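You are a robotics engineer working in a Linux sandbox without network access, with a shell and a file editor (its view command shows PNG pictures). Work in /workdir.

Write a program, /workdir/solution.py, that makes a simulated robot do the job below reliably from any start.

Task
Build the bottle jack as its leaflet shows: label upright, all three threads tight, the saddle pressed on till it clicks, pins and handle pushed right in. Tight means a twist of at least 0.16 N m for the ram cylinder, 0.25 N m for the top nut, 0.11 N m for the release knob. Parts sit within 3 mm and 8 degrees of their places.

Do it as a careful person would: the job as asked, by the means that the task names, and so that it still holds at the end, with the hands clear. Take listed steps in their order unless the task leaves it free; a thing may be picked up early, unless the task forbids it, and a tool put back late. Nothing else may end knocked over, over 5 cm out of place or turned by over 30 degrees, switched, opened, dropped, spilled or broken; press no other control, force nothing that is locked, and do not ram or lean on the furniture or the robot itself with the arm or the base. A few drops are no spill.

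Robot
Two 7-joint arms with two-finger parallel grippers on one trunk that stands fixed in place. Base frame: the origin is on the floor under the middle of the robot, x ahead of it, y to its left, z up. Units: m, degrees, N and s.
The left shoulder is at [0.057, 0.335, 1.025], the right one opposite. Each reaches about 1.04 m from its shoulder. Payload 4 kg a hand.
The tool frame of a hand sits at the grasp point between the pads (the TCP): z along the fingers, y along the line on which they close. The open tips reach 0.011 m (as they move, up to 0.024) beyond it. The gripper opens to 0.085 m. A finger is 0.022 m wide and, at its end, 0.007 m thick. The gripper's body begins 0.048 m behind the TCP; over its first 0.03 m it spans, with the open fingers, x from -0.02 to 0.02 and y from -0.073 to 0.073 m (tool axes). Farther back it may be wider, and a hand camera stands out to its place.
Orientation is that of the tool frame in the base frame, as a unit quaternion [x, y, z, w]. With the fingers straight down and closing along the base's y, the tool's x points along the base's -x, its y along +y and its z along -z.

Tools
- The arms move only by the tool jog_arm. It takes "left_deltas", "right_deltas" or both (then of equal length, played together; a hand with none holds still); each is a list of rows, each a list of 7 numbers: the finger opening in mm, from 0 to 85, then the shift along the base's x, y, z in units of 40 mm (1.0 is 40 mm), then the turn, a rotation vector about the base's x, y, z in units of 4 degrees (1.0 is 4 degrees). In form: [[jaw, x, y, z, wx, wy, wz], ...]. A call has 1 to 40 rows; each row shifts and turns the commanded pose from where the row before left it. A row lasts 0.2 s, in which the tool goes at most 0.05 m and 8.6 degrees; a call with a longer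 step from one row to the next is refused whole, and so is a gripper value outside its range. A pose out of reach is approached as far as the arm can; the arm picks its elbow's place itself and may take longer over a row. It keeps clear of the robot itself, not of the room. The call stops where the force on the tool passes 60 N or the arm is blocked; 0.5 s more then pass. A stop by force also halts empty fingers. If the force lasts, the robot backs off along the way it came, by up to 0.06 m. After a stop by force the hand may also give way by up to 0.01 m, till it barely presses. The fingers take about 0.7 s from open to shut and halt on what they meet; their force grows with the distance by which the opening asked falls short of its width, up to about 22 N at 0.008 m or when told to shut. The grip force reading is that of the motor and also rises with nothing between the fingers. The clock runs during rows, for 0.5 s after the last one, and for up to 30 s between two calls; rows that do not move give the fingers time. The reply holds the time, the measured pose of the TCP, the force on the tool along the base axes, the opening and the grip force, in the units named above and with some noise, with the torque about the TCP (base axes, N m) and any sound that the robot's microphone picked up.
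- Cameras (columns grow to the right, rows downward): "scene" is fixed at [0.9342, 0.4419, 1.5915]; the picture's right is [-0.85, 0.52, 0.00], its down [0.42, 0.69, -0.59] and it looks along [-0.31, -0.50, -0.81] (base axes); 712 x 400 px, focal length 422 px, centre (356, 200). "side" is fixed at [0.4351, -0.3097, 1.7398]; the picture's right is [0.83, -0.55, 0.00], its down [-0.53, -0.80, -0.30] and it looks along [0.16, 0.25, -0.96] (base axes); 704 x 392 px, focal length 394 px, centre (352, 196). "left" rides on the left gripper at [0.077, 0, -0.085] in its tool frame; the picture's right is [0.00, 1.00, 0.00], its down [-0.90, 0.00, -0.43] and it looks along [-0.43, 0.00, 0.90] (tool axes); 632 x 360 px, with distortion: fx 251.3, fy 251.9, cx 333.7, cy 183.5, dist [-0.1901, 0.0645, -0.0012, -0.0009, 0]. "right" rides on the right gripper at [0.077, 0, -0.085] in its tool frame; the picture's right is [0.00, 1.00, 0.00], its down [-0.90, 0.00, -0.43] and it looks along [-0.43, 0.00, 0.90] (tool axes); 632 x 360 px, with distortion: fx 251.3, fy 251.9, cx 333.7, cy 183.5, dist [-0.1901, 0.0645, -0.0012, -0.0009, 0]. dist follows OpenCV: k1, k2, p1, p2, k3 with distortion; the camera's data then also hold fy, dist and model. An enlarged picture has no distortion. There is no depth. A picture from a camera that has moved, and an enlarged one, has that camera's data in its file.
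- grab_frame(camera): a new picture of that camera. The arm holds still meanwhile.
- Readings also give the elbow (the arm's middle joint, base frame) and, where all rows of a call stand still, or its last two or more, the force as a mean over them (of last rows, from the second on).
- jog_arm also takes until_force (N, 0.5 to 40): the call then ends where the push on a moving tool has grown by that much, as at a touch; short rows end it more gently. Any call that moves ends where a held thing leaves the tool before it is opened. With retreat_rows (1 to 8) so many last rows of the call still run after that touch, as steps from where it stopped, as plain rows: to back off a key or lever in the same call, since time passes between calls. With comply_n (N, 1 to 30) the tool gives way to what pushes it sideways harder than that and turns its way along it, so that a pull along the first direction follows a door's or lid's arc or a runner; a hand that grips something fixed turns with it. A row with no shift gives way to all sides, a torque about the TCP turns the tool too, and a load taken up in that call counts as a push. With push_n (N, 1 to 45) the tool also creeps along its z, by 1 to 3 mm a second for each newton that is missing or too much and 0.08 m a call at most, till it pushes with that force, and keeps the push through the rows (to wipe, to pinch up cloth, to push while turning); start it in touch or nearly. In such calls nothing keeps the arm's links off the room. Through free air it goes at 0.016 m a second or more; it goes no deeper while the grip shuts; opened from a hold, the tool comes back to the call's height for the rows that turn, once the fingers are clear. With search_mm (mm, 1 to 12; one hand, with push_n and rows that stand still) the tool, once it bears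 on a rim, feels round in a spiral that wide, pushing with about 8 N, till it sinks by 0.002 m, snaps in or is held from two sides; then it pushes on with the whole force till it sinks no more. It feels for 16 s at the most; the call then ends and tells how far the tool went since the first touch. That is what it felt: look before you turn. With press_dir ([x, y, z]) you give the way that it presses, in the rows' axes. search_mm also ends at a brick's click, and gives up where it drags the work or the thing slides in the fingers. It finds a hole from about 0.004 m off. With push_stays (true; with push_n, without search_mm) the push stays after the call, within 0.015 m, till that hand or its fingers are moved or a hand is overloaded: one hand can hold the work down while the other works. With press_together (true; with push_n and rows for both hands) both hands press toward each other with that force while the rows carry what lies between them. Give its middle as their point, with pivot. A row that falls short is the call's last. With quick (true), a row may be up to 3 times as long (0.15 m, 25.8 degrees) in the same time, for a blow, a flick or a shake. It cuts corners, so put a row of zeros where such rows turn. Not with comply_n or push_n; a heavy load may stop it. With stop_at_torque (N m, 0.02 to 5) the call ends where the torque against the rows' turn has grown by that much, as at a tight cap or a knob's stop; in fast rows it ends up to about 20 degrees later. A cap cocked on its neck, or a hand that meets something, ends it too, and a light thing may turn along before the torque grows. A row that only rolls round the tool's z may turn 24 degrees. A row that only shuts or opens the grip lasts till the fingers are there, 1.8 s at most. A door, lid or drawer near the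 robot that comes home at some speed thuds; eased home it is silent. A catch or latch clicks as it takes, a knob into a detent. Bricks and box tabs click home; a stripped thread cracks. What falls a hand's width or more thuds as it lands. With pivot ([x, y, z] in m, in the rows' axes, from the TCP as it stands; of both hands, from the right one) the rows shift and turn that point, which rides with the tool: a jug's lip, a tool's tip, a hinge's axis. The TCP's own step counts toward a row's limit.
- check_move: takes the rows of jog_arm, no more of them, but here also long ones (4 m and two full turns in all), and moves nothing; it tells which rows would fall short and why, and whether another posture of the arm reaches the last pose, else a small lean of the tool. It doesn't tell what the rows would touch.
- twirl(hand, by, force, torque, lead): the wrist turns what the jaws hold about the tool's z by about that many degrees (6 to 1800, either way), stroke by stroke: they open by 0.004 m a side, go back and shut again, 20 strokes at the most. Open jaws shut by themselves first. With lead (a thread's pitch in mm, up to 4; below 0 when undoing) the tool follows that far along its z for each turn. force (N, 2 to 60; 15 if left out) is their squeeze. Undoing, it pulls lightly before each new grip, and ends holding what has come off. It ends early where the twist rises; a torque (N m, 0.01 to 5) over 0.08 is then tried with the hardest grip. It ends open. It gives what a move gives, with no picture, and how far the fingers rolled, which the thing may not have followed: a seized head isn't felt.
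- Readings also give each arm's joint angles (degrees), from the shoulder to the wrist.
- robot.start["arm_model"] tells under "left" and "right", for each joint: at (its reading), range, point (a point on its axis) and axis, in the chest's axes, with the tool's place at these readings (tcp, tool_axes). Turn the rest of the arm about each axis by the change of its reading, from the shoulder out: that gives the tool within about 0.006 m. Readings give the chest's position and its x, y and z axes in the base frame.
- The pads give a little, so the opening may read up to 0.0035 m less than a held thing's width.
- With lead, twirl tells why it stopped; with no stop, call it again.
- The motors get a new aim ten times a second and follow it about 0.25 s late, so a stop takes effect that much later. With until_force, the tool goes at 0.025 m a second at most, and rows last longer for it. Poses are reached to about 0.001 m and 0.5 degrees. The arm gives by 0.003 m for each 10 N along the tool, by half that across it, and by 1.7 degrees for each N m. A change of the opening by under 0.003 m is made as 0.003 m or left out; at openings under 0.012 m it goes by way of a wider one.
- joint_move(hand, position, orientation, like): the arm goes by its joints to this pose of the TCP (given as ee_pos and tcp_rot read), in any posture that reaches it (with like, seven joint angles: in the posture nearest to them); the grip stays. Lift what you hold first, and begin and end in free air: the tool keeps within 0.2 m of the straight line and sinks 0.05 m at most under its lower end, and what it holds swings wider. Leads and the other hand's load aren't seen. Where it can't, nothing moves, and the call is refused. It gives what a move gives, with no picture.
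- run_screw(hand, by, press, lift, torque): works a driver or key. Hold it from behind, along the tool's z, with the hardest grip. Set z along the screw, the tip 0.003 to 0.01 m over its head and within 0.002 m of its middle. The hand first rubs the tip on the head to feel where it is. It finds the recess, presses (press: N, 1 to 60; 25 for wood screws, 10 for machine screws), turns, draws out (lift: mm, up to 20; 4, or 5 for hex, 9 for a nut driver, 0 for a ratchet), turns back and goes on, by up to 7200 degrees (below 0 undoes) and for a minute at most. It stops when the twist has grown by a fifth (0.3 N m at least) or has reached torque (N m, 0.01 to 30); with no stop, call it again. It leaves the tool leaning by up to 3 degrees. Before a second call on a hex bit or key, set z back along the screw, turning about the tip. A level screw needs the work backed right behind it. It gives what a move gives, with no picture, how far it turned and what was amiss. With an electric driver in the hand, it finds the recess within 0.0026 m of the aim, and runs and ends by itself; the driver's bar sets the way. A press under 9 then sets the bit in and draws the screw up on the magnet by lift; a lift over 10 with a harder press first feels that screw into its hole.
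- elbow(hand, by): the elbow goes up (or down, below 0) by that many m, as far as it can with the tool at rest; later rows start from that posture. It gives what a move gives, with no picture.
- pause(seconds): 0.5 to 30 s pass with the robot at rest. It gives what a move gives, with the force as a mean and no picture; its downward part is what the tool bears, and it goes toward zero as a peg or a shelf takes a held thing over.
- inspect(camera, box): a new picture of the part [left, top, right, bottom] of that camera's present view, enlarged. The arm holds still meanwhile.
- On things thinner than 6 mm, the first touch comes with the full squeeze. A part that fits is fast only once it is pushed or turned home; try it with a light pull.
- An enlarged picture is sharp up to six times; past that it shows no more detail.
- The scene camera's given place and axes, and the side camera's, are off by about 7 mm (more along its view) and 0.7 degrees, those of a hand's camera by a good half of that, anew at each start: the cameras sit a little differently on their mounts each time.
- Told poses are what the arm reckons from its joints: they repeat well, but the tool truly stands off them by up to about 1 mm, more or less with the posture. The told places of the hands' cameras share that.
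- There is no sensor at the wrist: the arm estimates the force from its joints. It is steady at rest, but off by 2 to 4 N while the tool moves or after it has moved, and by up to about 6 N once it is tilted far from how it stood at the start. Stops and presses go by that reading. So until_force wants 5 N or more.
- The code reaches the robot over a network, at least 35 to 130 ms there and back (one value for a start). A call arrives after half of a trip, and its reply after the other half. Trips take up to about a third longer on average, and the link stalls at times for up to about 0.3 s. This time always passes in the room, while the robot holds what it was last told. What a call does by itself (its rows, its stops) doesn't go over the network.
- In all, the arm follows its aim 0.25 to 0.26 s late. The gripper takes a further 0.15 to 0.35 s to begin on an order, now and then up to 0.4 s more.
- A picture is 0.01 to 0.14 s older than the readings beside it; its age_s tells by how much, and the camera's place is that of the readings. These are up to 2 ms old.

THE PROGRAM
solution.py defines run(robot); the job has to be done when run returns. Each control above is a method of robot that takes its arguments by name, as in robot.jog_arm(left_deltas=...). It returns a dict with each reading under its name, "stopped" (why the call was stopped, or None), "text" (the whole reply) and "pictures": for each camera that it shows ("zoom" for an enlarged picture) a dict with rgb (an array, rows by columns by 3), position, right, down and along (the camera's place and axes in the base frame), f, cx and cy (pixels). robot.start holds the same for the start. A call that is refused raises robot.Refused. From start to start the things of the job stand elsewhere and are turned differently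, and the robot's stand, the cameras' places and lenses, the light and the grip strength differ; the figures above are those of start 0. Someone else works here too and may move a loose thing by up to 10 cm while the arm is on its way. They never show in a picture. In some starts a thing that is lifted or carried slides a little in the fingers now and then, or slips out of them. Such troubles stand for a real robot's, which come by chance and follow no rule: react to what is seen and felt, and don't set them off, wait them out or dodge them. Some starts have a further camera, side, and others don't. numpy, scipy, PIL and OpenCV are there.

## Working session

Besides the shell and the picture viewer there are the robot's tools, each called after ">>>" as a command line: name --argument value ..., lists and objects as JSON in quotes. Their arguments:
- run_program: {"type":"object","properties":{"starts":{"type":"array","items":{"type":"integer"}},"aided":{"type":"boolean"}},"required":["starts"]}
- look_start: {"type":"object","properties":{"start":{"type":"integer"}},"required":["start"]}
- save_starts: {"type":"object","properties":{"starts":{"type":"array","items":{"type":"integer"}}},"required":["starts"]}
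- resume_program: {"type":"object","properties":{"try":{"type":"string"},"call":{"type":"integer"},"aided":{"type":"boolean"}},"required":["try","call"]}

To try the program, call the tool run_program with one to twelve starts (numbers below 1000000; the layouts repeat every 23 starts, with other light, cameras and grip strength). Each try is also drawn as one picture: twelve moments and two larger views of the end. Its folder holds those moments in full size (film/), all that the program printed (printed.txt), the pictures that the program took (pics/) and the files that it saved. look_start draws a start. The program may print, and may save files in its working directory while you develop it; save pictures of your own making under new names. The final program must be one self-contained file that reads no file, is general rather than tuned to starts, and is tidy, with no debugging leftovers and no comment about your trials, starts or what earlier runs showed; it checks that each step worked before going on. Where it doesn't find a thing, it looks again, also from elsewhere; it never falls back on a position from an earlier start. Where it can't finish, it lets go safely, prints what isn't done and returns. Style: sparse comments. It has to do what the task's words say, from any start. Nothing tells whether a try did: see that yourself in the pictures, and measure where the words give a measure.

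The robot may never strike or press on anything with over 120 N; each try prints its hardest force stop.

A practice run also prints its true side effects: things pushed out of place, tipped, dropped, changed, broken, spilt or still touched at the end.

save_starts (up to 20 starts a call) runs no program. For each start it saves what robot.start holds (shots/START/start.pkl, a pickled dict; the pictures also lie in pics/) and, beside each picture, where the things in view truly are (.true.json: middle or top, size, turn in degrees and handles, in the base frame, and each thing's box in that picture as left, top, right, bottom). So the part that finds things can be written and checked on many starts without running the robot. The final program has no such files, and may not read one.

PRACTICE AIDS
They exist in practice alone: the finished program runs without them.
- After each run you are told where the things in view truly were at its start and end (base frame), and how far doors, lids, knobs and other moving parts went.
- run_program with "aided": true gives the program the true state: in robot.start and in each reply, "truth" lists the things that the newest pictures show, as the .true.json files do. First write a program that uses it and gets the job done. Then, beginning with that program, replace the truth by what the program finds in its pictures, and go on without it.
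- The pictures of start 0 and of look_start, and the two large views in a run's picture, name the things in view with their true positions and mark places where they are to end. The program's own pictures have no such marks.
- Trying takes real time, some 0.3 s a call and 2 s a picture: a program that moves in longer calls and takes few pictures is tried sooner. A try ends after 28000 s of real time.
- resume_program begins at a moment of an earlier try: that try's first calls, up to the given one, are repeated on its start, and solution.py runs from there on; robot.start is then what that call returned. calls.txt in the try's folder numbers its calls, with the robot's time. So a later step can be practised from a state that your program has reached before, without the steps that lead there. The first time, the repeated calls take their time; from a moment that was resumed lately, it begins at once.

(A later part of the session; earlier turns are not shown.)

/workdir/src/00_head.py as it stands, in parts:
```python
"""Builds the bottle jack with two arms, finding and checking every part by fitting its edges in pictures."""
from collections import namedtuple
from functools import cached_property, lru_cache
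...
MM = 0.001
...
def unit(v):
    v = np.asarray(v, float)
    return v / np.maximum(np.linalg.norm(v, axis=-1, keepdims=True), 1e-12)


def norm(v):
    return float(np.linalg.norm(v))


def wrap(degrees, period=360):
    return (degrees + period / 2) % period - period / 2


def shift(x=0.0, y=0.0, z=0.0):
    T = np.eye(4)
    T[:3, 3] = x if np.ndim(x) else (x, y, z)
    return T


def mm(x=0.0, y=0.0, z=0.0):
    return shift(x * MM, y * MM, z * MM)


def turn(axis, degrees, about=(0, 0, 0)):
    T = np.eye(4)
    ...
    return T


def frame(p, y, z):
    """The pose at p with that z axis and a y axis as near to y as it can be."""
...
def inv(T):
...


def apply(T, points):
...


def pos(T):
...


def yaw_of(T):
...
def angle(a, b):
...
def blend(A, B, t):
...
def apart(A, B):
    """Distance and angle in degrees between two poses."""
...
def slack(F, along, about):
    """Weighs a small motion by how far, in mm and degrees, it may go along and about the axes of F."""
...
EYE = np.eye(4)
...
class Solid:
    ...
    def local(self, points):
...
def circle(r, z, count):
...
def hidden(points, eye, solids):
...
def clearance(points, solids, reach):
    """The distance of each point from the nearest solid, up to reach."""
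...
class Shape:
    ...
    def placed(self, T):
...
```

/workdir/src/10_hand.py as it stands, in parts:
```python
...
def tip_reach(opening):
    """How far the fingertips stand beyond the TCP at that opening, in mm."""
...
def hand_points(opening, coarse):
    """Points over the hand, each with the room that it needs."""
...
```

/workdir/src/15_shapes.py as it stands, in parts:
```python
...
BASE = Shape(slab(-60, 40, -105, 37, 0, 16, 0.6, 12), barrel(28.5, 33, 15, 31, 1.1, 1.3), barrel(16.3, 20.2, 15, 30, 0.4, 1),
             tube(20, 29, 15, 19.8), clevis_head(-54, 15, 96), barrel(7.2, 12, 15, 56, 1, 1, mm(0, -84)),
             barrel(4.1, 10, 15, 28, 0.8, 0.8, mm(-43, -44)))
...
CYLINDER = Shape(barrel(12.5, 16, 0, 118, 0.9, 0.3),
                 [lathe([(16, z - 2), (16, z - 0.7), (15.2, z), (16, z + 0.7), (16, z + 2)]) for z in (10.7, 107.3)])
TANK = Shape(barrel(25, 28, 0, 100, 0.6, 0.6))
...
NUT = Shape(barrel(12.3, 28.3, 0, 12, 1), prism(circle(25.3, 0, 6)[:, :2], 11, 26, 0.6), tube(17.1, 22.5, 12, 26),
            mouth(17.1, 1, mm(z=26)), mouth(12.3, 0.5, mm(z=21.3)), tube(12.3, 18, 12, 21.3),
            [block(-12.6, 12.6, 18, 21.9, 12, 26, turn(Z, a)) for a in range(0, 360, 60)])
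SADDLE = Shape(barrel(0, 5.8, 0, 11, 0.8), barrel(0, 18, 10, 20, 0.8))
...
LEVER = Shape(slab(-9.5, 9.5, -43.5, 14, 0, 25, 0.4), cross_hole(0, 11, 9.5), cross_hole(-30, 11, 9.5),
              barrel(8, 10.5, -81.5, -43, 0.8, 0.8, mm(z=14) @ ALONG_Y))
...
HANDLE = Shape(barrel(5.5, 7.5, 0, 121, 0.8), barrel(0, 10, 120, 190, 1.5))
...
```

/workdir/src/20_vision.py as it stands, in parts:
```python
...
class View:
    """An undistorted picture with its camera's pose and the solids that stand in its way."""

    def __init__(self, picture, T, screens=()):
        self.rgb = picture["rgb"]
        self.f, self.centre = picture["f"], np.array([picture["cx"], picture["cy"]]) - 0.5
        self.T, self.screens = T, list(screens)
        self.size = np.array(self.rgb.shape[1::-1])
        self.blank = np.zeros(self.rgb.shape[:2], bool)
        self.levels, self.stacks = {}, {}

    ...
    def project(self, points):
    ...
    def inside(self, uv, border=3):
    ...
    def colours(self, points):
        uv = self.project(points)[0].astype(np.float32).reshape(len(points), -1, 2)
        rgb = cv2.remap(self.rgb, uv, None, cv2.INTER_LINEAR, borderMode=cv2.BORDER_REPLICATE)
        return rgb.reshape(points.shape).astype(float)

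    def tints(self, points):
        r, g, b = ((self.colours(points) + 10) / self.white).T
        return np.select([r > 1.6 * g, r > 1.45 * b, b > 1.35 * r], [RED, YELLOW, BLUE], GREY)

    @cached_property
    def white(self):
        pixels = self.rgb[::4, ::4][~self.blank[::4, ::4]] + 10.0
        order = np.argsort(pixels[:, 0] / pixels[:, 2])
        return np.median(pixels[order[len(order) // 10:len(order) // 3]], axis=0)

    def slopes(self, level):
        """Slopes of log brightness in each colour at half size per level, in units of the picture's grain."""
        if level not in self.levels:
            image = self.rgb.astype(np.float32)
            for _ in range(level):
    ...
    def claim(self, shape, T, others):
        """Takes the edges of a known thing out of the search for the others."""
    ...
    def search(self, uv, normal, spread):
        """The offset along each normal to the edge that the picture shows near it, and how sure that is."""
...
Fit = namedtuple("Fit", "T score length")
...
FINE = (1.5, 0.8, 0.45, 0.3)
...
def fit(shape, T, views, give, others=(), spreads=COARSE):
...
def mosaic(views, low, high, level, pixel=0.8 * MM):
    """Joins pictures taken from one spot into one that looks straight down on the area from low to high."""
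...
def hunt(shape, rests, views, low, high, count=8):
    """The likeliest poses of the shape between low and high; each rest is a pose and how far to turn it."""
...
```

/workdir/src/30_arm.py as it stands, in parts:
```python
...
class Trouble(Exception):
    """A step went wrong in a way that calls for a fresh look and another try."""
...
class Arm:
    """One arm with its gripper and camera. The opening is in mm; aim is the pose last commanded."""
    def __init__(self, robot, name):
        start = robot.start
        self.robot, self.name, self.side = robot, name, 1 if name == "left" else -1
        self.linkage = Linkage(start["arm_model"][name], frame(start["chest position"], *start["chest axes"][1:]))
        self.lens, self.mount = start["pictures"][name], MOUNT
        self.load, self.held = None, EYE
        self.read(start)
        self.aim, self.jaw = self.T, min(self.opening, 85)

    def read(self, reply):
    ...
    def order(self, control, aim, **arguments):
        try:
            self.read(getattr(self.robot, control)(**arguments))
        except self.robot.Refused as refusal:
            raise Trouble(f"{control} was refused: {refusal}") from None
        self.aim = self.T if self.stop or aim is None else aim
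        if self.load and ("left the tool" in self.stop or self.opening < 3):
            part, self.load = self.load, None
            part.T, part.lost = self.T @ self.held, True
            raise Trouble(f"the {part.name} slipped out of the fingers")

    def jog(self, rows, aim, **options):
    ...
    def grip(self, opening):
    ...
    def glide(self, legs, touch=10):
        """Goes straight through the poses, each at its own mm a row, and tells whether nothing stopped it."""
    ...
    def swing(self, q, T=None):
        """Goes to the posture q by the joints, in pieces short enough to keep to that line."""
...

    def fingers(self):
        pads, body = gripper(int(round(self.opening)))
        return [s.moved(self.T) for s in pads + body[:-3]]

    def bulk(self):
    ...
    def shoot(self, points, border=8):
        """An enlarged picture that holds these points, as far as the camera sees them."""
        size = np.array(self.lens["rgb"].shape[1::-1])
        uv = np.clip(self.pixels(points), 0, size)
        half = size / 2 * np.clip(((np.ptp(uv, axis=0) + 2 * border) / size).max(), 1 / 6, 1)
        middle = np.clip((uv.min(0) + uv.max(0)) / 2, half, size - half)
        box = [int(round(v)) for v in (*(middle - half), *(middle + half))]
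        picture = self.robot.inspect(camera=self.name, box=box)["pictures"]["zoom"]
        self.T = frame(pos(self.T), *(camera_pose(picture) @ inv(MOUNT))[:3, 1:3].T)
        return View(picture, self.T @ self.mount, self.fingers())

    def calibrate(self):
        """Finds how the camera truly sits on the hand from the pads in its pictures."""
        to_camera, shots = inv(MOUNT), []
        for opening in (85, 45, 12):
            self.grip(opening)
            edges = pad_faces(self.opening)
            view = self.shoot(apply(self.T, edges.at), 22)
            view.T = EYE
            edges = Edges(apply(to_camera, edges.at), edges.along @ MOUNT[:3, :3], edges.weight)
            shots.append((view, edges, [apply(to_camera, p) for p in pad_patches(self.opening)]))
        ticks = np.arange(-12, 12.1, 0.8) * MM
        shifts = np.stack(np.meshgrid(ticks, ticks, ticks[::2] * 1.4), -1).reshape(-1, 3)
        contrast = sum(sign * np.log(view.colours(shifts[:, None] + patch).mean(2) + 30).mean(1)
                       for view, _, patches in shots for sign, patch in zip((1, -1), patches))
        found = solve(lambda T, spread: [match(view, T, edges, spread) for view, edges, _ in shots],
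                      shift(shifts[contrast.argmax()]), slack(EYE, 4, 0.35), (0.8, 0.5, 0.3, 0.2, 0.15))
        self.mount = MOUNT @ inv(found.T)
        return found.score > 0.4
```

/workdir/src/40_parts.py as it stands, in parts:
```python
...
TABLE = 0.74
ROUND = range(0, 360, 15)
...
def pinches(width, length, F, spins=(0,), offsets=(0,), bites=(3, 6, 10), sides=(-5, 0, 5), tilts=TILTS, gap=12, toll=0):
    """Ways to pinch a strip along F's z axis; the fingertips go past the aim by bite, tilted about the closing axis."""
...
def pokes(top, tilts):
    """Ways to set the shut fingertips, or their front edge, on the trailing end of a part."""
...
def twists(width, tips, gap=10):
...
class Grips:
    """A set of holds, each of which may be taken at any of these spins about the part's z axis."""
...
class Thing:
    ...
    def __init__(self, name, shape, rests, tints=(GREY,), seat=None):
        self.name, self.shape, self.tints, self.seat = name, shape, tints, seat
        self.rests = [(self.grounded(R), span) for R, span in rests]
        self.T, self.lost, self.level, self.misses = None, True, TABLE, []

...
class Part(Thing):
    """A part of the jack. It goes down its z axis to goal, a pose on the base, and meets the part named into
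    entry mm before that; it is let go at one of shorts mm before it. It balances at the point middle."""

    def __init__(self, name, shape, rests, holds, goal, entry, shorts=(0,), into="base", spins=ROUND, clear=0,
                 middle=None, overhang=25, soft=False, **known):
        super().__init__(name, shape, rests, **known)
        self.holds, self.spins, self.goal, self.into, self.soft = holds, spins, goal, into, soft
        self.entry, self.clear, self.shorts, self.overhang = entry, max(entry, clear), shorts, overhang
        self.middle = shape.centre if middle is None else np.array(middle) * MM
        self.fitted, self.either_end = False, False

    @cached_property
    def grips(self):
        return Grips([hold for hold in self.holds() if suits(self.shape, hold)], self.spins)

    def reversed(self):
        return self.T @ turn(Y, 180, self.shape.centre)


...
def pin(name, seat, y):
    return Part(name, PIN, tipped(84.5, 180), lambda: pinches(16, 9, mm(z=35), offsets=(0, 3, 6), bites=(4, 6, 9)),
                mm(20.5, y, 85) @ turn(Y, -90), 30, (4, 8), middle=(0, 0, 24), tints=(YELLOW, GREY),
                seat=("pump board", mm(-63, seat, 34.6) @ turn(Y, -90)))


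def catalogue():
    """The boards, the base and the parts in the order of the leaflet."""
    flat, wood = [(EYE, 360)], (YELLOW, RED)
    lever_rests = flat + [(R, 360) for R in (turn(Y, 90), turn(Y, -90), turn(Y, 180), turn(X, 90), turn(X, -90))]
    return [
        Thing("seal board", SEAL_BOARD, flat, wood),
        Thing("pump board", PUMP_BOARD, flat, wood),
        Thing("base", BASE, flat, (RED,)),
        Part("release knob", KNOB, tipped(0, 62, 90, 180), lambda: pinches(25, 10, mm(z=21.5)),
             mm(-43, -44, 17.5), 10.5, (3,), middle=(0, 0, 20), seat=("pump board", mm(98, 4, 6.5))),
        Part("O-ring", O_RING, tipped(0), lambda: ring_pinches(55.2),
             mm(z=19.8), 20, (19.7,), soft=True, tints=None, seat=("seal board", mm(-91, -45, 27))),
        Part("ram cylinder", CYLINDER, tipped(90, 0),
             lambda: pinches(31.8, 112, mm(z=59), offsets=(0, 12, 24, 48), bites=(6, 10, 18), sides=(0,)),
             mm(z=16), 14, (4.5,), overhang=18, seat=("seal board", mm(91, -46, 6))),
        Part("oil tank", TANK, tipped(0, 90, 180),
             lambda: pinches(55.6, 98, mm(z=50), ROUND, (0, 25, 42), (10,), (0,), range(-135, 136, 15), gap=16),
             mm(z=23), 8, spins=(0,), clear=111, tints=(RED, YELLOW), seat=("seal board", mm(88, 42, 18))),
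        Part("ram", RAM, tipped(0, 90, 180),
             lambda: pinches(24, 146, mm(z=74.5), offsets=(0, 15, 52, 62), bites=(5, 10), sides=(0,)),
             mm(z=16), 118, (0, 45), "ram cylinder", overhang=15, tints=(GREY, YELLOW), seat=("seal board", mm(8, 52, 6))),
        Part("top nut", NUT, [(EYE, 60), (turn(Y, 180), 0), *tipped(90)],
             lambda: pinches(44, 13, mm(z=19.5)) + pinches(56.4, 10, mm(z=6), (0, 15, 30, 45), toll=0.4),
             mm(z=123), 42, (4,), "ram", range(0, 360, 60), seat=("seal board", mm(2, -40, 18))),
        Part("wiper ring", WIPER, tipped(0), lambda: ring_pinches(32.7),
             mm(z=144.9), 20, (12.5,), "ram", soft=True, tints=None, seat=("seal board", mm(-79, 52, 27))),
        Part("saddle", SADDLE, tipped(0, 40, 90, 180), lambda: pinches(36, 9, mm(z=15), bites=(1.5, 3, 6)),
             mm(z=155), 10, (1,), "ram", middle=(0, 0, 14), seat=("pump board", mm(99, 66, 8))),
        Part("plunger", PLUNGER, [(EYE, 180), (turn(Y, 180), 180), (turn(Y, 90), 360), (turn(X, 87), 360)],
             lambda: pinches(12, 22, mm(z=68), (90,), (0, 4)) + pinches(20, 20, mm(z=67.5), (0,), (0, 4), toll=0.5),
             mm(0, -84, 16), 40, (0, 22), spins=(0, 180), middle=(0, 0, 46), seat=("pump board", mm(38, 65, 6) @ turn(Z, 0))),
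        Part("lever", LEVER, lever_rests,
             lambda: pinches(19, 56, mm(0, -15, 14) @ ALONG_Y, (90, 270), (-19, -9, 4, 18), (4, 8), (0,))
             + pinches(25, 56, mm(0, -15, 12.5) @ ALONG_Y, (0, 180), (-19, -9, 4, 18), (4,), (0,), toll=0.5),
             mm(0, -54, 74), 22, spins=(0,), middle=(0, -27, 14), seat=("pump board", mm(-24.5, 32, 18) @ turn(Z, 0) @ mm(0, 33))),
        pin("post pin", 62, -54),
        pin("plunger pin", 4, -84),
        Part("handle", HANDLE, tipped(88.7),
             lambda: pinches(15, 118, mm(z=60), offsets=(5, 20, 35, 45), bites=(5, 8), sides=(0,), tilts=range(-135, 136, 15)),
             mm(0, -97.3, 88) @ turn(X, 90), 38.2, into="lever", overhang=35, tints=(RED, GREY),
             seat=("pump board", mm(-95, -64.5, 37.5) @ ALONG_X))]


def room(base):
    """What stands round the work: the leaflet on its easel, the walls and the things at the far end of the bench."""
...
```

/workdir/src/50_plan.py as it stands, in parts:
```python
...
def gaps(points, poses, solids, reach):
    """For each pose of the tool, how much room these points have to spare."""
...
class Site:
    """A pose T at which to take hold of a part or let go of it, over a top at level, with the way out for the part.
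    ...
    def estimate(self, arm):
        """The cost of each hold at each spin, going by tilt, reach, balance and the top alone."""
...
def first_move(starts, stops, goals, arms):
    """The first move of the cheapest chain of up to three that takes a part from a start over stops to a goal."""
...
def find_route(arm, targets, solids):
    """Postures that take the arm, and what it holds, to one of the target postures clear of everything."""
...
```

```bash
cd /workdir; python3 - <<'E'
p='/workdir/src/30_arm.py'; s=open(p).read()
s=s.replace('''            part, self.load = self.load, None
            part.T, part.lost = self.T @ self.held, True
            raise Trouble(f"the {part.name} slipped out of the fingers")
''','''            self.lose()

    def lose(self):
        part, self.load = self.load, None
        raise Trouble(f"the {part.name} is no longer in the fingers")
''')
s=s.replace("self.load, self.held = None, EYE","self.load, self.held, self.hold, self.white = None, EYE, None, None\n        self.parked = self.engaged = False")
s=s.replace("        return View(picture, self.T @ self.mount, self.fingers())","        return View(picture, self.T @ self.mount, self.fingers(), self.white)")
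s=s.replace('''    def calibrate(self):''','''    def overlook(self, low, high):
        """A picture of the table between low and high, joined from enlarged ones."""
        xs, ys = (np.linspace(a, b, 4) for a, b in zip(low, high))
        patches = [np.array(list(product(xs[i:i + 2], ys[j:j + 2], [TABLE]))) for i, j in product(range(3), repeat=2)]
        view = mosaic([self.shoot(patch) for patch in patches], low, high, TABLE)
        self.white = view.white = view.neutral()
        return view

    def calibrate(self):''')
s=s.replace("        self.aim = self.T if self.stop or aim is None else aim\n","        self.aim, self.parked = self.T if self.stop or aim is None else aim, False\n")
open(p,'w').write(s)
p='/workdir/src/20_vision.py'; s=open(p).read()
s=s.replace("def __init__(self, picture, T, screens=()):\n        self.rgb = picture[\"rgb\"]","def __init__(self, picture, T, screens=(), white=None):\n        self.rgb, self.white = picture[\"rgb\"], white")
s=s.replace("    @cached_property\n    def white(self):\n","    def neutral(self):\n")
open(p,'w').write(s)
p='/workdir/src/40_parts.py'; s=open(p).read()
s=s.replace("self.T, self.lost, self.level, self.misses = None, True, TABLE, []","self.T, self.fitted, self.misses = None, False, []")
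s=s.replace("self.fitted, self.either_end = False, False","self.either_end = shape is CYLINDER")
s=s.replace(" @ turn(Z, 0)","")
open(p,'w').write(s)
E
cat > src/45_bench.py <<'E'


# ---------------------------------------------------------------- finding things

LOW, HIGH = (0.3, -0.58), (0.96, 0.48)
SURE, LIKELY = 0.55, 0.42


def lying(thing, T):
    return slack(shift(apply(T, thing.shape.centre)), (4, 4, 0.25), (0.3, 0.3, 5))


def nearest_fit(thing, starts, view, give, others):
    """The best fit from several starts; the first of them is preferred."""
    fits = [fit(thing.shape, starts[0], [view], give, others)]
    if fits[0].score < 0.7:
        fits += [fit(thing.shape, T, [view], give, others, FINE) for T in starts]
    return max(fits, key=lambda f: f.score + 0.02 * (f is fits[0]))


def label_pose(T, views, others):
    """The tank's pose with its label toward -x and upright, and whether an end of the label was in sight."""
    degrees, heights = np.arange(0, 360, 2), np.arange(23.5, 77)
    normals = circle(1, 0, len(degrees))
    points = apply(T, (28 * normals + heights[:, None, None] * Z) * MM).reshape(-1, 3)
    yellow = np.zeros(len(points))
    for view in views:
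        facing = (unit(view.eye - points) * np.tile(normals @ T[:3, :3].T, (len(heights), 1))).sum(1) > 0.2
        shows = facing & view.inside(view.project(points)[0]) & ~hidden(points, view.eye, [*view.screens, *others])
        r, g, b = ((view.colours(points) + 10) / view.white).T
        yellow += shows * ((g - b > 0.25 * r) * 1.0 - ((g < 0.65 * r) & (g - b < 0.15 * r)))
    windows = np.sign(yellow).reshape(len(heights), -1) @ (abs(wrap(degrees[:, None] - degrees)) < 63)
    votes = windows[6:-6].mean(0)
    likely = votes > votes.max() - 1.2
    middle = np.degrees(np.angle(np.exp(1j * np.radians(degrees[likely])).sum()))
    upright = (windows[-3:] - windows[:3]).mean(0)[votes.argmax()] > -15
    T = T @ turn(Z, middle + 180)
    return T if upright else T @ turn(X, 180, TANK.centre), likely.sum() < 6 and votes.max() > 6


class Bench:
    """What is known of the things on the bench. A thing's T is None while it is held or lost."""

    def __init__(self):
        self.things = {thing.name: thing for thing in catalogue()}
        self.fixtures = [thing for thing in self.things.values() if not isinstance(thing, Part)]
        self.parts = [thing for thing in self.things.values() if isinstance(thing, Part)]
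        self.base, self.origin = self.things["base"], None

    def solids(self, *without):
        return [s for thing in self.things.values() if thing not in without for s in thing.solids]

    def obstacles(self, *without):
        return self.solids(*without) + ([] if self.origin is None else room(self.origin))

    def level(self, point):
        """The height of the top that lies under this point."""
        slabs = [thing.solids[0] for thing in self.fixtures if thing.T is not None]
        return max([s.high[2] for s in slabs if (abs(s.local(point)) < s.size)[:2].all()], default=TABLE)

    def put(self, thing, T):
        if thing is self.base and thing.T is not None:
            for part in self.parts:
                if part.fitted:
                    part.T = T @ inv(thing.T) @ part.T
        thing.T = T

    def appraise(self, thing, T, views, spreads):
        """Fits the thing in each view by itself and scores the mean pose by its edges, its colour and past misses."""
        others = self.solids(thing)
        fits = [fit(thing.shape, T, [view], lying(thing, T), others, spreads) for view in views]
        weights = np.array([f.length for f in fits]) + 1e-9
        score = np.average([f.score for f in fits], weights=weights)
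        trust = weights * np.array([f.score + 0.01 for f in fits]) ** 4
        T = blend(fits[0].T, fits[-1].T, trust[-1] / trust.sum())
        if thing.tints:
            shares = []
            for f, view in zip(fits, views):
                skin = apply(f.T, thing.shape.hull)
                shows = view.inside(view.project(skin)[0]) & ~hidden(skin, view.eye, thing.shape.placed(f.T) + view.screens + others)
                shares += list(np.isin(view.tints(skin[shows]), thing.tints)) if shows.any() else []
            score *= min(0.3 + np.mean(shares or [0]), 1)
        misses = sum(norm(miss - apply(T, thing.shape.centre)) < 10 * MM for miss in thing.misses)
        return Fit(T, score * 0.8 ** misses, weights.sum())

    def identify(self, thing, candidates, mosaics, arms, needed=LIKELY):
        """Takes the candidate that enlarged pictures bear out best, if one is good enough."""
        ranked = sorted((self.appraise(thing, T, mosaics, (3, 1.6, 0.9)) for T in candidates), key=lambda f: -f.score)
        best = None
        for rough in ranked[:4]:
            if rough.score < 0.25 or best and best.score > rough.score + 0.03:
                break
            views = mosaics if thing in self.fixtures else [arm.shoot(apply(rough.T, thing.shape.hull), 6) for arm in arms]
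            found = rough if thing in self.fixtures else self.appraise(thing, rough.T, views, (2, 1, 0.6, 0.4))
            if found.score > (best.score if best else needed):
                best, seen = found, views
        if best:
            self.put(thing, label_pose(best.T, seen, self.solids(thing))[0] if thing.shape is TANK else best.T)
            for view in mosaics:
                view.claim(thing.shape, self.appraise(thing, thing.T, [view], (2, 1)).T, self.solids(thing))
        return bool(best)

    def hunt_for(self, thing, rests, level, mosaics, arms, needed):
        rests = [(shift(z=level) @ T, span) for T, span in rests]
        others = self.solids(thing)
        candidates = [T for T in hunt(thing.shape, rests, mosaics, LOW, HIGH, 40)
                      if abs(self.level(apply(T, thing.shape.centre)) - level) < 3 * MM
                      and clearance(apply(T, thing.shape.hull), others, MM).min() > -5 * MM][:8]
        if thing in self.fixtures:
            candidates = [T @ turn(Z, a, thing.shape.centre) for T in candidates[:3] for a in (0, 180)]
        return self.identify(thing, candidates, mosaics, arms, needed)

    def survey(self, arms, due):
        """Looks over the table from where the hands are; due is the part that may have dropped into its place."""
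        mosaics = [arm.overlook(LOW, HIGH) for arm in arms]
        for thing in self.fixtures:
            if thing.T is None or not self.identify(thing, [thing.T], mosaics, arms, SURE):
                self.hunt_for(thing, thing.rests, TABLE, mosaics, arms, LIKELY)
        if self.base.T is None:
            return
        self.origin = self.base.T if self.origin is None else self.origin
        missing = []
        for part in self.parts:
            if part.fitted:
                for view in mosaics:
                    view.claim(part.shape, part.T, self.solids(part))
                continue
            board, seat = self.things[part.seat[0]].T, part.seat[1]
            places = ([] if part.T is None else [part.T]) + ([] if board is None else [board @ seat])
            if not self.identify(part, places, mosaics, arms):
                part.T = None
                missing.append(part)
        if due in missing and self.identify(due, [self.base.T @ due.goal @ mm(z=due.drop)], mosaics, arms, SURE):
            due.fitted = True
        missing.sort(key=lambda part: -part.shape.radius)
        for everywhere, part in product((False, True), missing):
            levels = (TABLE, TABLE + 17 * MM) if everywhere else (TABLE,)
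            for level in levels:
                if part.T is None:
                    self.hunt_for(part, part.rests[:None if everywhere else 1], level, mosaics, arms, LIKELY if everywhere else SURE)

    def spot(self, arm, thing):
        """Measures a lying thing from close by."""
        view = arm.shoot(apply(thing.T, thing.shape.hull), 14)
        starts = [mm(x, y) @ thing.T for x, y in product((0, -3, 3), repeat=2)]
        found = nearest_fit(thing, starts, view, lying(thing, thing.T), self.solids(thing))
        if found.score < LIKELY:
            thing.misses.append(thing.centre)
            thing.T = thing.T if thing in self.fixtures else None
            raise Trouble(f"the {thing.name} is not where it was seen")
        self.put(thing, found.T)

    def spot_base(self, arm, others=()):
        view = arm.shoot(apply(self.base.T, BASE.hull))
        starts = [mm(x, y) @ self.base.T for x, y in ((0, 0), (4, 0), (-4, 0), (0, 4), (0, -4))]
        found = nearest_fit(self.base, starts, view, lying(self.base, self.base.T), [*self.solids(self.base), *others])
        if found.score < LIKELY and found.length > 60 * MM:
            raise Trouble("the base is not where it was seen")
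        if found.score > LIKELY:
            self.put(self.base, found.T)

    def spot_load(self, arm, view):
        """Measures how the held part sits in the fingers, where it may have slid or swung."""
        part, T = arm.load, arm.T @ arm.held
        pinch = arm.T @ mm(z=tip_reach(arm.opening) - 7)
        others = self.solids()
        found = fit(part.shape, T, [view], slack(pinch, (0.8, 0.3, 0.4), (0.4, 0.8, 0.4)), others, FINE)
        if found.score < 0.8:
            starts = [mm(z=-down) @ turn(arm.T[:3, 1], swing, pos(pinch)) @ T for down in (0, 3, 6, 10) for swing in (0, -7, 7)]
            loose = nearest_fit(part, starts, view, slack(pinch, (5, 0.4, 5), (0.6, 8, 1)), others)
            found = loose if loose.score > found.score + 0.04 else found
        if found.score > LIKELY:
            arm.held = inv(arm.T) @ found.T
        return found.score > LIKELY

    def spot_place(self, arm):
        """Measures the held part and its place on the jack in one picture, and gives that place."""
        part = arm.load
        into, T = self.things[part.into], arm.T @ arm.held
        self.spot_base(arm, part.shape.placed(T))
        mouth = apply(self.base.T @ part.goal @ mm(z=part.entry), circle(0.03, 0, 8))
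        view = arm.shoot(np.r_[apply(T, part.shape.hull), mouth], 12)
        if not self.spot_load(arm, view):
            return None
        give = slack(shift(mouth.mean(0)), (1.2, 1.2, 0.3), (0.3, 0.3, 0.3 if into is self.base else 1))
        if into.shape is LEVER:
            give = slack(into.T, (0.7, 0.7, 1), (2, 1, 2))
        found = fit(into.shape, into.T, [view], give, self.solids(into) + part.shape.placed(arm.T @ arm.held), (2, *FINE))
        seen = found.T if found.score > LIKELY else into.T
        if into.shape is LEVER:
            return seen @ inv(into.goal) @ part.goal
        return shift(apply(seen @ inv(into.T), mouth.mean(0)) - mouth.mean(0)) @ self.base.T @ part.goal

    def height(self, part, arms, around):
        """How many mm short of its place a fitted part is, looked for at these heights; None if it is not there."""
        place = self.base.T @ part.goal
        place = frame(pos(place), part.T[:3, 1], place[:3, 2])
        views = [arm.shoot(apply(place @ mm(z=np.mean(around)), part.shape.hull), 14) for arm in arms]
        give = slack(place, (0.6, 0.6, 6), (1, 1, 15 if part.shape is NUT else 2))
        if part.shape is HANDLE:
            give = slack(place, (1, 1, 6), (5, 5, 1))
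        others = self.solids(part)
        found = max((fit(part.shape, place @ mm(z=z), views, give, others, (2.5, *FINE)) for z in around), key=lambda f: f.score)
        if found.score < LIKELY:
            return None
        part.T = found.T
        return (inv(place) @ found.T)[2, 3] / MM

    def free_spots(self, part, count=10):
        """Spots on the table, some way apart, with the most room round them."""
        grid = apply(self.origin, np.array(list(product(range(-215, 140, 20), range(-400, 330, 20), [12]))) * MM)
        space = clearance(grid, self.obstacles(part), 0.1)
        space = np.minimum(space, (grid - pos(self.origin)) @ self.origin[:3, 0] + 0.265)
        worth = space - 0.15 * np.hypot(grid[:, 0] - 0.5, grid[:, 1])
        spots = []
        for i in np.argsort(-worth):
            if len(spots) < count and space[i] > 0.035 and all(norm(grid[i, :2] - other) > 0.05 for other in spots):
                spots.append(grid[i, :2])
        return spots
E
cat > src/60_job.py <<'E'


# ---------------------------------------------------------------- the job

LOOKOUTS = [(0.50, 0.22, 1.17), (0.60, 0.15, 1.06), (0.44, 0.30, 1.10), (0.56, 0.30, 1.13)]
PARKS = {"left": (0.36, 0.46, 1.12), "right": (0.36, -0.33, 1.12)}
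NUDGES = [(0, 0), (0, 0), (1, 0), (-1, 0), (0, 1), (0, -1), (2, 0), (-2, 0), (0, 2), (0, -2)]
Thread = namedtuple("Thread", "lead torque grips stroke")
THREADS = {"release knob": Thread(1.25, 0.19, (twists(25, 15), (25, 205)), 80),
           "ram cylinder": Thread(1.5, 0.28, (twists(31.8, 92), ROUND), 0),
           "top nut": Thread(1.5, 0.38, (twists(44, 13.5), range(0, 360, 60)), 0)}
PUSHED = ("post pin", "plunger pin", "handle")


class Job:
    def __init__(self, robot):
        self.arms = [Arm(robot, name) for name in ("left", "right")]
        self.bench, self.surveys = Bench(), 0

    # ---- getting about

    def travel(self, arm, postures, T, alone=True):
        other = self.arms[arm is self.arms[0]]
        if alone:
            self.park(other)
        *vias, q = find_route(arm, postures, self.bench.obstacles() + other.bulk())
        for via in vias:
            arm.swing(via)
        arm.swing(q, T)

    def station(self, arm, point, heading=X):
        """Brings the hand to a point high over the table, with its camera looking along heading."""
        T = frame(point, np.cross(Z, heading), -Z)
        postures, strain = arm.linkage.postures([T])
        self.travel(arm, postures[strain < strain.min() + 0.5, 0], T, alone=False)

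    def park(self, arm):
        if not arm.parked:
            self.station(arm, PARKS[arm.name], X - 0.6 * arm.side * Y)
            arm.parked = True

    def approach(self, stance):
        arm, opening = stance.arm, stance.hold.width + stance.hold.gap
        if opening < arm.opening - 3:
            arm.grip(opening)
        self.travel(arm, stance.postures[:, 0], stance.tool @ mm(z=-BACK))
        if abs(opening - arm.opening) > 3:
            arm.grip(opening)

    def close_in(self, arm, tool, end=0):
        arm.engaged = True
        legs = [(tool @ mm(z=-BACK + 10), 10), (tool @ mm(z=end - 7), 5), (tool @ mm(z=end), 2)]
        if not arm.glide(legs, 9) and apart(arm.T, legs[-1][0])[0] > 2.5 * MM:
            raise Trouble(f"the {arm.name} hand met something on its way in")

    def let_go(self, arm):
        part, arm.load = arm.load, None
        part.T = arm.T @ arm.held
        arm.grip(arm.hold.width + arm.hold.gap * 0.7)
        self.withdraw(arm)

    def withdraw(self, arm):
        arm.glide([(arm.aim @ mm(z=-8), 3), (arm.aim @ mm(z=-BACK), 10)], None)
        arm.engaged = False

    def survey(self, due):
        """Looks over the table, from one place after another, till the base and the part that is due are found."""
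        for _ in LOOKOUTS:
            x, y, z = LOOKOUTS[self.surveys % len(LOOKOUTS)]
            self.surveys += 1
            for arm in self.arms:
                self.station(arm, (x, y * arm.side, z))
                arm.grip(85)
            self.bench.survey(self.arms, due)
            if self.bench.base.T is not None and due.T is not None:
                return
        raise Trouble(f"the {due.name if self.bench.base.T is not None else 'base'} is nowhere to be seen")

    # ---- carrying

    def starts(self, part):
        poses = [part.T] + [part.reversed()] * part.either_end
        solids, level = self.bench.obstacles(part), self.bench.level(part.centre)
        out = Z * 28 * MM
        if part.fitted:
            place = self.bench.base.T @ part.goal
            out = place[:3, 2] * (part.clear + HOVER) * MM - (part.centre - apply(place, part.shape.centre))
        return [Site(part, T, out, level, solids) for T in poses]

    def goals(self, part):
        place, solids = self.bench.base.T @ part.goal, self.bench.obstacles(part)
        return [Site(part, place @ mm(z=short), place[:3, 2] * (part.clear + HOVER - short) * MM, TABLE, solids, 1.5 * k,
                     pos(place @ mm(z=part.clear))) for k, short in enumerate(part.shorts)]

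    def stops(self, part, grips=None):
        solids, sites = self.bench.obstacles(part), []
        for (x, y), (k, (rest, span)) in product(self.bench.free_spots(part), enumerate(part.rests)):
            for yaw in range(0, span or (360 if len(part.spins) == 1 else 1), 30):
                T = shift(x, y, TABLE) @ turn(Z, yaw) @ rest
                if clearance(apply(T, part.shape.hull[::4]), solids, 0.02).min() > 0.015:
                    sites.append(Site(part, T, Z * 25 * MM, TABLE, solids, 3 + 2 * bool(k), grips=grips))
        return sites

    def plan(self, part):
        starts, goals = self.starts(part), self.goals(part)
        move = first_move(starts, [], goals, self.arms)
        if not move or move.total > 7:
            move = first_move(starts, self.stops(part), goals, self.arms) or move
        if not move:
            raise Trouble(f"there is no way to take the {part.name} to its place")
        return move

    def take(self, part, site, stance):
        """Picks the part up, unless a close look shows that the plan has to be made anew."""
        arm, hold = stance.arm, stance.hold
        self.approach(stance)
        part.T = site.T
        self.bench.spot(arm, part)
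        tool = part.T @ inv(site.T) @ stance.tool
        distance, turned = apart(tool, stance.tool)
        if distance > 7 * MM or turned > 7:
            return False
        self.close_in(arm, tool)
        self.squeeze(arm, part, hold, tool)
        arm.glide([(shift(unit(site.out) * 5 * MM) @ tool, 1.5), (shift(site.out) @ tool, 6)], None)
        arm.engaged = False
        return True

    def squeeze(self, arm, part, hold, tool):
        arm.grip(hold.width if part.soft else 0)
        if abs(arm.opening - hold.width) > 2.5:
            arm.grip(hold.width + hold.gap)
            raise Trouble(f"the fingers did not close on the {part.name}")
        arm.held = shift(pos(inv(arm.T) @ tool) * (1, 0, 1)) @ inv(tool) @ part.T
        arm.load, arm.hold, part.T, part.fitted = part, hold, None, False

    def present_grips(self, arm):
        hold = arm.hold._replace(T=inv(arm.held), spot=apply(inv(arm.held), Z * 0.017))
        return Grips([hold], arm.load.spins)

    def set_down(self, arm, site, stance):
        part, wanted = arm.load, stance.tool @ arm.held
        self.travel(arm, stance.postures[:, -1], stance.look)
        if not self.bench.spot_load(arm, arm.shoot(apply(arm.T @ arm.held, part.shape.hull), 14)) and part.soft:
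            arm.lose()
        wanted = shift(apply(site.T - wanted, part.shape.centre)) @ wanted
        tool = wanted @ inv(arm.held)
        arm.engaged = True
        arm.glide([(mm(z=15) @ tool, 6), (mm(z=5) @ tool, 3), (mm(z=-0.5) @ tool, 1.2)], 7)
        self.let_go(arm)
        part.T = wanted

    def set_aside(self, arm):
        """Puts the held part on a free spot of the table."""
        sites = sorted(self.stops(arm.load, self.present_grips(arm)), key=lambda site: site.toll + site.estimate(arm).min())
        for site in sites:
            stance = site.best([arm])
            if stance.cost < np.inf:
                return self.set_down(arm, site, stance)
        raise Trouble(f"there is no room to put the {arm.load.name} down")

    def insert(self, arm, site, stance):
        """Leads the held part into its place, with small shifts where it catches, and lets go of it."""
        part, bench = arm.load, self.bench
        place = bench.base.T @ part.goal
        short = (inv(place) @ site.T)[2, 3] / MM
        spin = turn(Z, yaw_of(inv(place) @ stance.tool @ arm.held))
        self.travel(arm, stance.postures[:, -1], stance.look)
        depth = 0 if part.shape is CYLINDER else short
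        for x, y in NUDGES:
            place = bench.spot_place(arm)
            if place is None:
                return arm.lose() if part.soft else self.set_aside(arm)

            def tool(height):
                return place @ mm(x * part.play, y * part.play, height) @ spin @ inv(arm.held)
            if gaps(hand_points(round(arm.opening), False), tool(short)[None], bench.obstacles(), MM)[0] < -2.5 * MM:
                return self.set_aside(arm)
            heights = [(part.clear + HOVER - 3, 8), (part.entry + 3, 5), (part.entry - 5, 1.2), (depth + 5, 4), (depth, 1.2)]
            arm.engaged = True
            arm.glide([(tool(max(height, depth)), step) for height, step in heights], 7)
            left = (inv(place) @ arm.T @ arm.held)[2, 3] / MM
            wrong_end = part.shape is CYLINDER and left < short / 2 - 0.7
            if left < short + 2.5 and not wrong_end:
                self.let_go(arm)
                part.T, part.fitted = place @ mm(z=min(left, part.drop)) @ spin, True
                return
            arm.glide([(tool(min(left + 4, part.clear)), 2), (tool(part.clear + HOVER), 6), (stance.look, 8)], None)
            arm.engaged = False
            if wrong_end:
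                arm.held, part.either_end = arm.held @ turn(Y, 180, CYLINDER.centre), False
                return self.set_aside(arm)
        raise Trouble(f"the {part.name} does not go in")

    def bring(self, part):
        for _ in range(8):
            if part.T is None:
                self.survey(part)
            if part.fitted:
                return
            self.carry(part, self.plan(part))
        raise Trouble(f"the {part.name} did not get to its place")

    def carry(self, part, move):
        if self.take(part, move.start, move.pick):
            put = self.set_down if move.end.target is None else self.insert
            put(move.pick.arm, move.end, move.place)

    # ---- working on a part that is in

    def stand_at(self, part, T, grips, sweep=0):
        """Takes a hand to the jack, ready to work on the part at T, and gives the arm and the tool's pose there."""
        before = self.bench.base.T
        stance = Site(part, T, np.zeros(3), TABLE, self.bench.obstacles(part), grips=grips, sweep=sweep).best(self.arms)
        if stance.cost == np.inf:
            raise Trouble(f"no hand can get at the {part.name}")
        self.approach(stance)
        self.bench.spot_base(stance.arm)
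        return stance.arm, self.bench.base.T @ inv(before) @ stance.tool

    def measure(self, part, arm, around):
        self.bench.spot_base(arm)
        height = self.bench.height(part, [arm], around)
        if height is None:
            part.T, part.fitted = None, False
            raise Trouble(f"the {part.name} is not on the jack")
        return height

    def screw(self, part):
        thread, place = THREADS[part.name], self.bench.base.T @ part.goal
        spin = yaw_of(inv(place) @ part.T) if part.shape is NUT else 0
        arm, tool = self.stand_at(part, place @ mm(z=part.drop) @ turn(Z, spin), Grips(*thread.grips), thread.stroke)
        self.measure(part, arm, (0, part.drop, part.drop + 4))
        self.close_in(arm, tool)
        rolled, tight = 0, 0
        while tight < 2:
            if rolled > 2400:
                raise Trouble(f"the {part.name} does not get tight")
            if thread.stroke and rolled:
                arm.grip(thread.grips[0][0].width + 10)
                arm.move(shift(z=max(arm.T[2, 3] - tool[2, 3], -part.drop * MM)) @ tool)
            arm.order("twirl", None, hand=arm.name, by=thread.stroke or 720, force=15, torque=thread.torque, lead=thread.lead)
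            rolled += arm.rolled()
            tight = tight + 1 if "torque asked for" in arm.text else 0
            if "nothing" in arm.text:
                raise Trouble(f"the fingers missed the {part.name}")
        arm.grip(thread.grips[0][0].width + 10)
        self.withdraw(arm)
        if self.measure(part, arm, (0, part.drop)) > 2.5:
            raise Trouble(f"the {part.name} is not screwed down")

    def press(self, part, force, beyond):
        """Pushes the part down its axis with the shut fingertips; gives the arm and the height at which it stopped."""
        top = part.shape.at[:, 2].max() / MM
        place = self.bench.base.T @ part.goal
        axis, above = place[:3, 2], max((inv(place) @ part.T)[2, 3] / MM, 0) + 6
        grips = Grips(pokes(top, (45, 60, 75) if part.name in PUSHED else (0, 15, -15, 30)))
        line = part.T if part.shape is HANDLE else place
        arm, tool = self.stand_at(part, shift(axis * above * MM - axis * (axis @ (pos(line) - pos(place)))) @ line, grips)
        self.close_in(arm, tool)
        arm.glide([(shift(-axis * (above + beyond) * MM) @ tool, 1)], force)
        reached, heard = above + axis @ (pos(arm.T) - pos(tool)) / MM, arm.text
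        arm.move(tool, 4)
        self.withdraw(arm)
        return arm, reached, heard

    def click(self, part):
        for force in (20, 30, 40):
            arm, _, heard = self.press(part, force, 12)
            if "snap" in heard or "click" in heard:
                return self.measure(part, arm, (0,))
        raise Trouble(f"the {part.name} did not click")

    def push_home(self, part):
        for _ in range(3):
            arm, reached, _ = self.press(part, 6, 2.5)
            if self.measure(part, arm, (0, 4, 8)) < 1.8:
                return
        raise Trouble(f"the {part.name} does not go right in")

    def turn_label(self, part):
        for _ in range(4):
            for arm in self.arms:
                self.park(arm)
            views = [arm.shoot(apply(part.T, TANK.hull)) for arm in self.arms]
            others = self.bench.solids(part)
            for view in views:
                seen = fit(TANK, part.T, [view], lying(part, part.T), others)
                view.T = shift(pos(part.T) - pos(seen.T)) @ view.T
            part.T, sure = label_pose(part.T, views, others)
            if part.T[2, 2] < 0:
                return self.carry(part, self.plan(part))
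            off = yaw_of(inv(self.bench.base.T) @ part.T)
            if sure and abs(off) < 4:
                return
            by = np.clip(off, -100, 100)
            arm, tool = self.stand_at(part, part.T, Grips(twists(55.6, 86, 14)), int(by))
            self.close_in(arm, tool)
            arm.grip(0)
            arm.move(tool @ turn(Z, by))
            arm.grip(68)
            self.withdraw(arm)
            part.T = part.T @ turn(Z, -by)
        raise Trouble("the label of the tank is not in sight")

    def finish(self, part):
        if part.name in THREADS:
            return self.screw(part)
        arm = min(self.arms, key=lambda arm: norm(pos(arm.T) - part.centre))
        height = self.measure(part, arm, sorted({0, part.drop, *part.shorts, part.entry / 2}))
        if part.shape is SADDLE:
            self.click(part)
        elif part.name in PUSHED or height > 2.5 and not part.soft:
            self.push_home(part)
        if part.shape is TANK:
            self.turn_label(part)

    # ---- the whole

    def draw_base_in(self):
        """Slides the base a little nearer if no hand can stand upright over its middle."""
        bench, base = self.bench, self.bench.base

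        def far(T):
            return min(norm((pos(T) - arm.linkage.shoulder)[:2]) for arm in self.arms) - 0.686
        if far(base.T) < 0:
            return
        others, hull = bench.obstacles(base), apply(base.T, BASE.hull[::2])
        ways = [way for way in np.array(list(product(range(-40, 1, 4), range(-40, 41, 4), [0]))) * MM
                if norm(way) < 0.042 and far(shift(way) @ base.T) < -2 * MM]
        way = max(ways, key=lambda way: clearance(np.r_[hull + way, hull + way / 2], others, 0.012).min() - norm(way) / 8)
        holds = pinches(66, 12, mm(z=24), bites=(3, 5), sides=(0,), tilts=range(-30, 31, 15))
        handle = Part("base", BASE, [], None, EYE, 0, middle=(0, 0, 24))
        stance = Site(handle, base.T, np.zeros(3), TABLE, bench.obstacles(), grips=Grips(holds)).best(self.arms)
        if stance.cost == np.inf:
            raise Trouble("no hand can get at the base")
        arm, before = stance.arm, base.T
        self.approach(stance)
        bench.spot_base(arm)
        tool = base.T @ inv(before) @ stance.tool
        self.close_in(arm, tool)
        arm.grip(0)
        arm.move(shift(way + unit(way) * 2 * MM) @ tool, 3)
        arm.grip(78)
        bench.put(base, shift(way) @ base.T)
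        self.withdraw(arm)
        bench.spot_base(arm)

    def recover(self):
        for arm in self.arms:
            if arm.load:
                if arm.engaged:
                    arm.move(mm(z=25) @ arm.aim, 4, 15)
                self.set_aside(arm)
            elif arm.engaged:
                if arm.jaw == 0 and arm.opening > 3:
                    arm.grip(arm.opening + 9)
                self.withdraw(arm)

    def install(self, part):
        for attempt in range(7):
            try:
                self.recover()
                if attempt or part.T is None:
                    self.survey(part)
                if not any(other.fitted for other in self.bench.parts):
                    self.draw_base_in()
                self.bring(part)
                self.finish(part)
                return True
            except Trouble as trouble:
                print(f"{part.name}: {trouble}")
        return False

    def run(self):
        for arm in self.arms:
            arm.move(mm(z=1120 - arm.T[2, 3] / MM) @ arm.aim, 30)
            arm.calibrate()
        for k, part in enumerate(self.bench.parts):
            if not self.install(part):
                print("Not done:", ", ".join(part.name for part in self.bench.parts[k:]))
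                break
        for arm in self.arms:
            self.park(arm)


def run(robot):
    Job(robot).run()
E
python3 - <<'E'
p='/workdir/src/40_parts.py'; s=open(p).read()
s=s.replace('''    entry mm before that; it is let go at one of shorts mm before it. It balances at the point middle."""''','''    entry mm before that. It is let go at one of shorts mm before it and comes to rest drop mm before it."""''')
s=s.replace("middle=None, overhang=25, soft=False, **known):","drop=0, play=1.2, middle=None, overhang=25, soft=False, **known):")
s=s.replace("        self.middle = shape.centre","        self.drop, self.play = drop, play\n        self.middle = shape.centre")
s=s.replace("30, (4, 8), middle","30, (4, 8), drop=8, middle").replace("10.5, (3,), middle","10.5, (3,), drop=3, middle").replace("14, (4.5,), overhang","14, (4.5,), drop=4.5, overhang")
s=s.replace('range(0, 360, 60), seat=("seal board", mm(2','range(0, 360, 60), drop=4, seat=("seal board", mm(2').replace('(1,), "ram", middle','(1,), "ram", drop=1, middle').replace("22, spins=(0,), middle","22, spins=(0,), play=0.7, middle")
open(p,'w').write(s)
p='/workdir/src/30_arm.py'; s=open(p).read()
s=s.replace('''    def fingers(self):''','''    def rolled(self):
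        found = re.search(r"rolled\\D*?(\\d+)", self.text)
        return max(int(found[1]), 30) if found else 100

    def fingers(self):''')
open(p,'w').write(s)
p='/workdir/src/00_head.py'; s=open(p).read()
s=s.replace("from collections import namedtuple","import re\nfrom collections import namedtuple")
open(p,'w').write(s)
E
grep -h -o "twirl[^|]*rolled[^|]*" runs/0[12]*/printed.txt | cut -c1-300 | sort | uniq | sed -n '1p;8p;20p'; grep -h "rolled" runs/0[12]*/printed.txt | cut -c1-330 | sed -n '1p;15p;40p'
```

```text
twirl t343.5 [598.8  -5.4 873.4] y19.9 F[ 0.5  0.5 -0.1] T[-0.14, -0.03, -0.02] o47.9 g0.1 ['fingers rolled: 540.0', 'strokes: 5'] ram cylinder [0.598, -0.006, 0.817] y90 t0 
twirl t436.8 [597.6  -6.3 872.5] y39.2 F[-0.6  1.1 -1. ] T[-0.4, -0.07, 0.0] o47.3 g0.1 ['fingers rolled: 750.0', 'strokes: 5'] ram cylinder [0.597, -0.005, 0.815] y-155 t180 
twirl t598.1 [598.1  -5.8 898. ] y179.8 F[ 0.1  0.6 -0.9] T[-0.19, -0.11, -0.09] o66.9 g0.0 ['fingers rolled: 540.0', 'strokes: 5'] oil tank [0.598, -0.006, 0.813] y-90 t0 
0.11 t186.5 [554.6 -49.7 796.4] y-3.7 F[ 0.3  0.4 -1.2] T[0.03, -0.11, -0.05] o38.9 g0.1 ['fingers rolled: 22.0', 'strokes: 2', 'stopped: the twist at the wrist rose to the torque asked for'] release knob [0.554, -0.049, 0.771] y79 t0 | jack base [0.588, -0.039, 0.788] y-90 t0
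0.16 t549.4 [599.2  -6.7 873. ] y138.5 F[-0.2  0.5 -0.9] T[-0.22, -0.06, -0.07] o47.3 g0.0 ['fingers rolled: 60.0', 'strokes: 1'] ram cylinder [0.597, -0.006, 0.815] y124 t180 | jack base [0.587, -0.04, 0.788] y-90 t0
0.25 t626.5 [598.3  -6.1 897.9] y-161.2 F[ 0.8  1.  -1.6] T[-0.16, 0.05, 0.08] o66.9 g0.1 ['fingers rolled: 1.0', 'strokes: 2', 'stopped: the twist at the wrist rose to the torque asked for'] oil tank [0.598, -0.006, 0.813] y-90 t0 | top nut [0.598, -0.006, 0.876] y-162 t0 | jack base [0.588, -0.039, 0.788] y-91 t0
```

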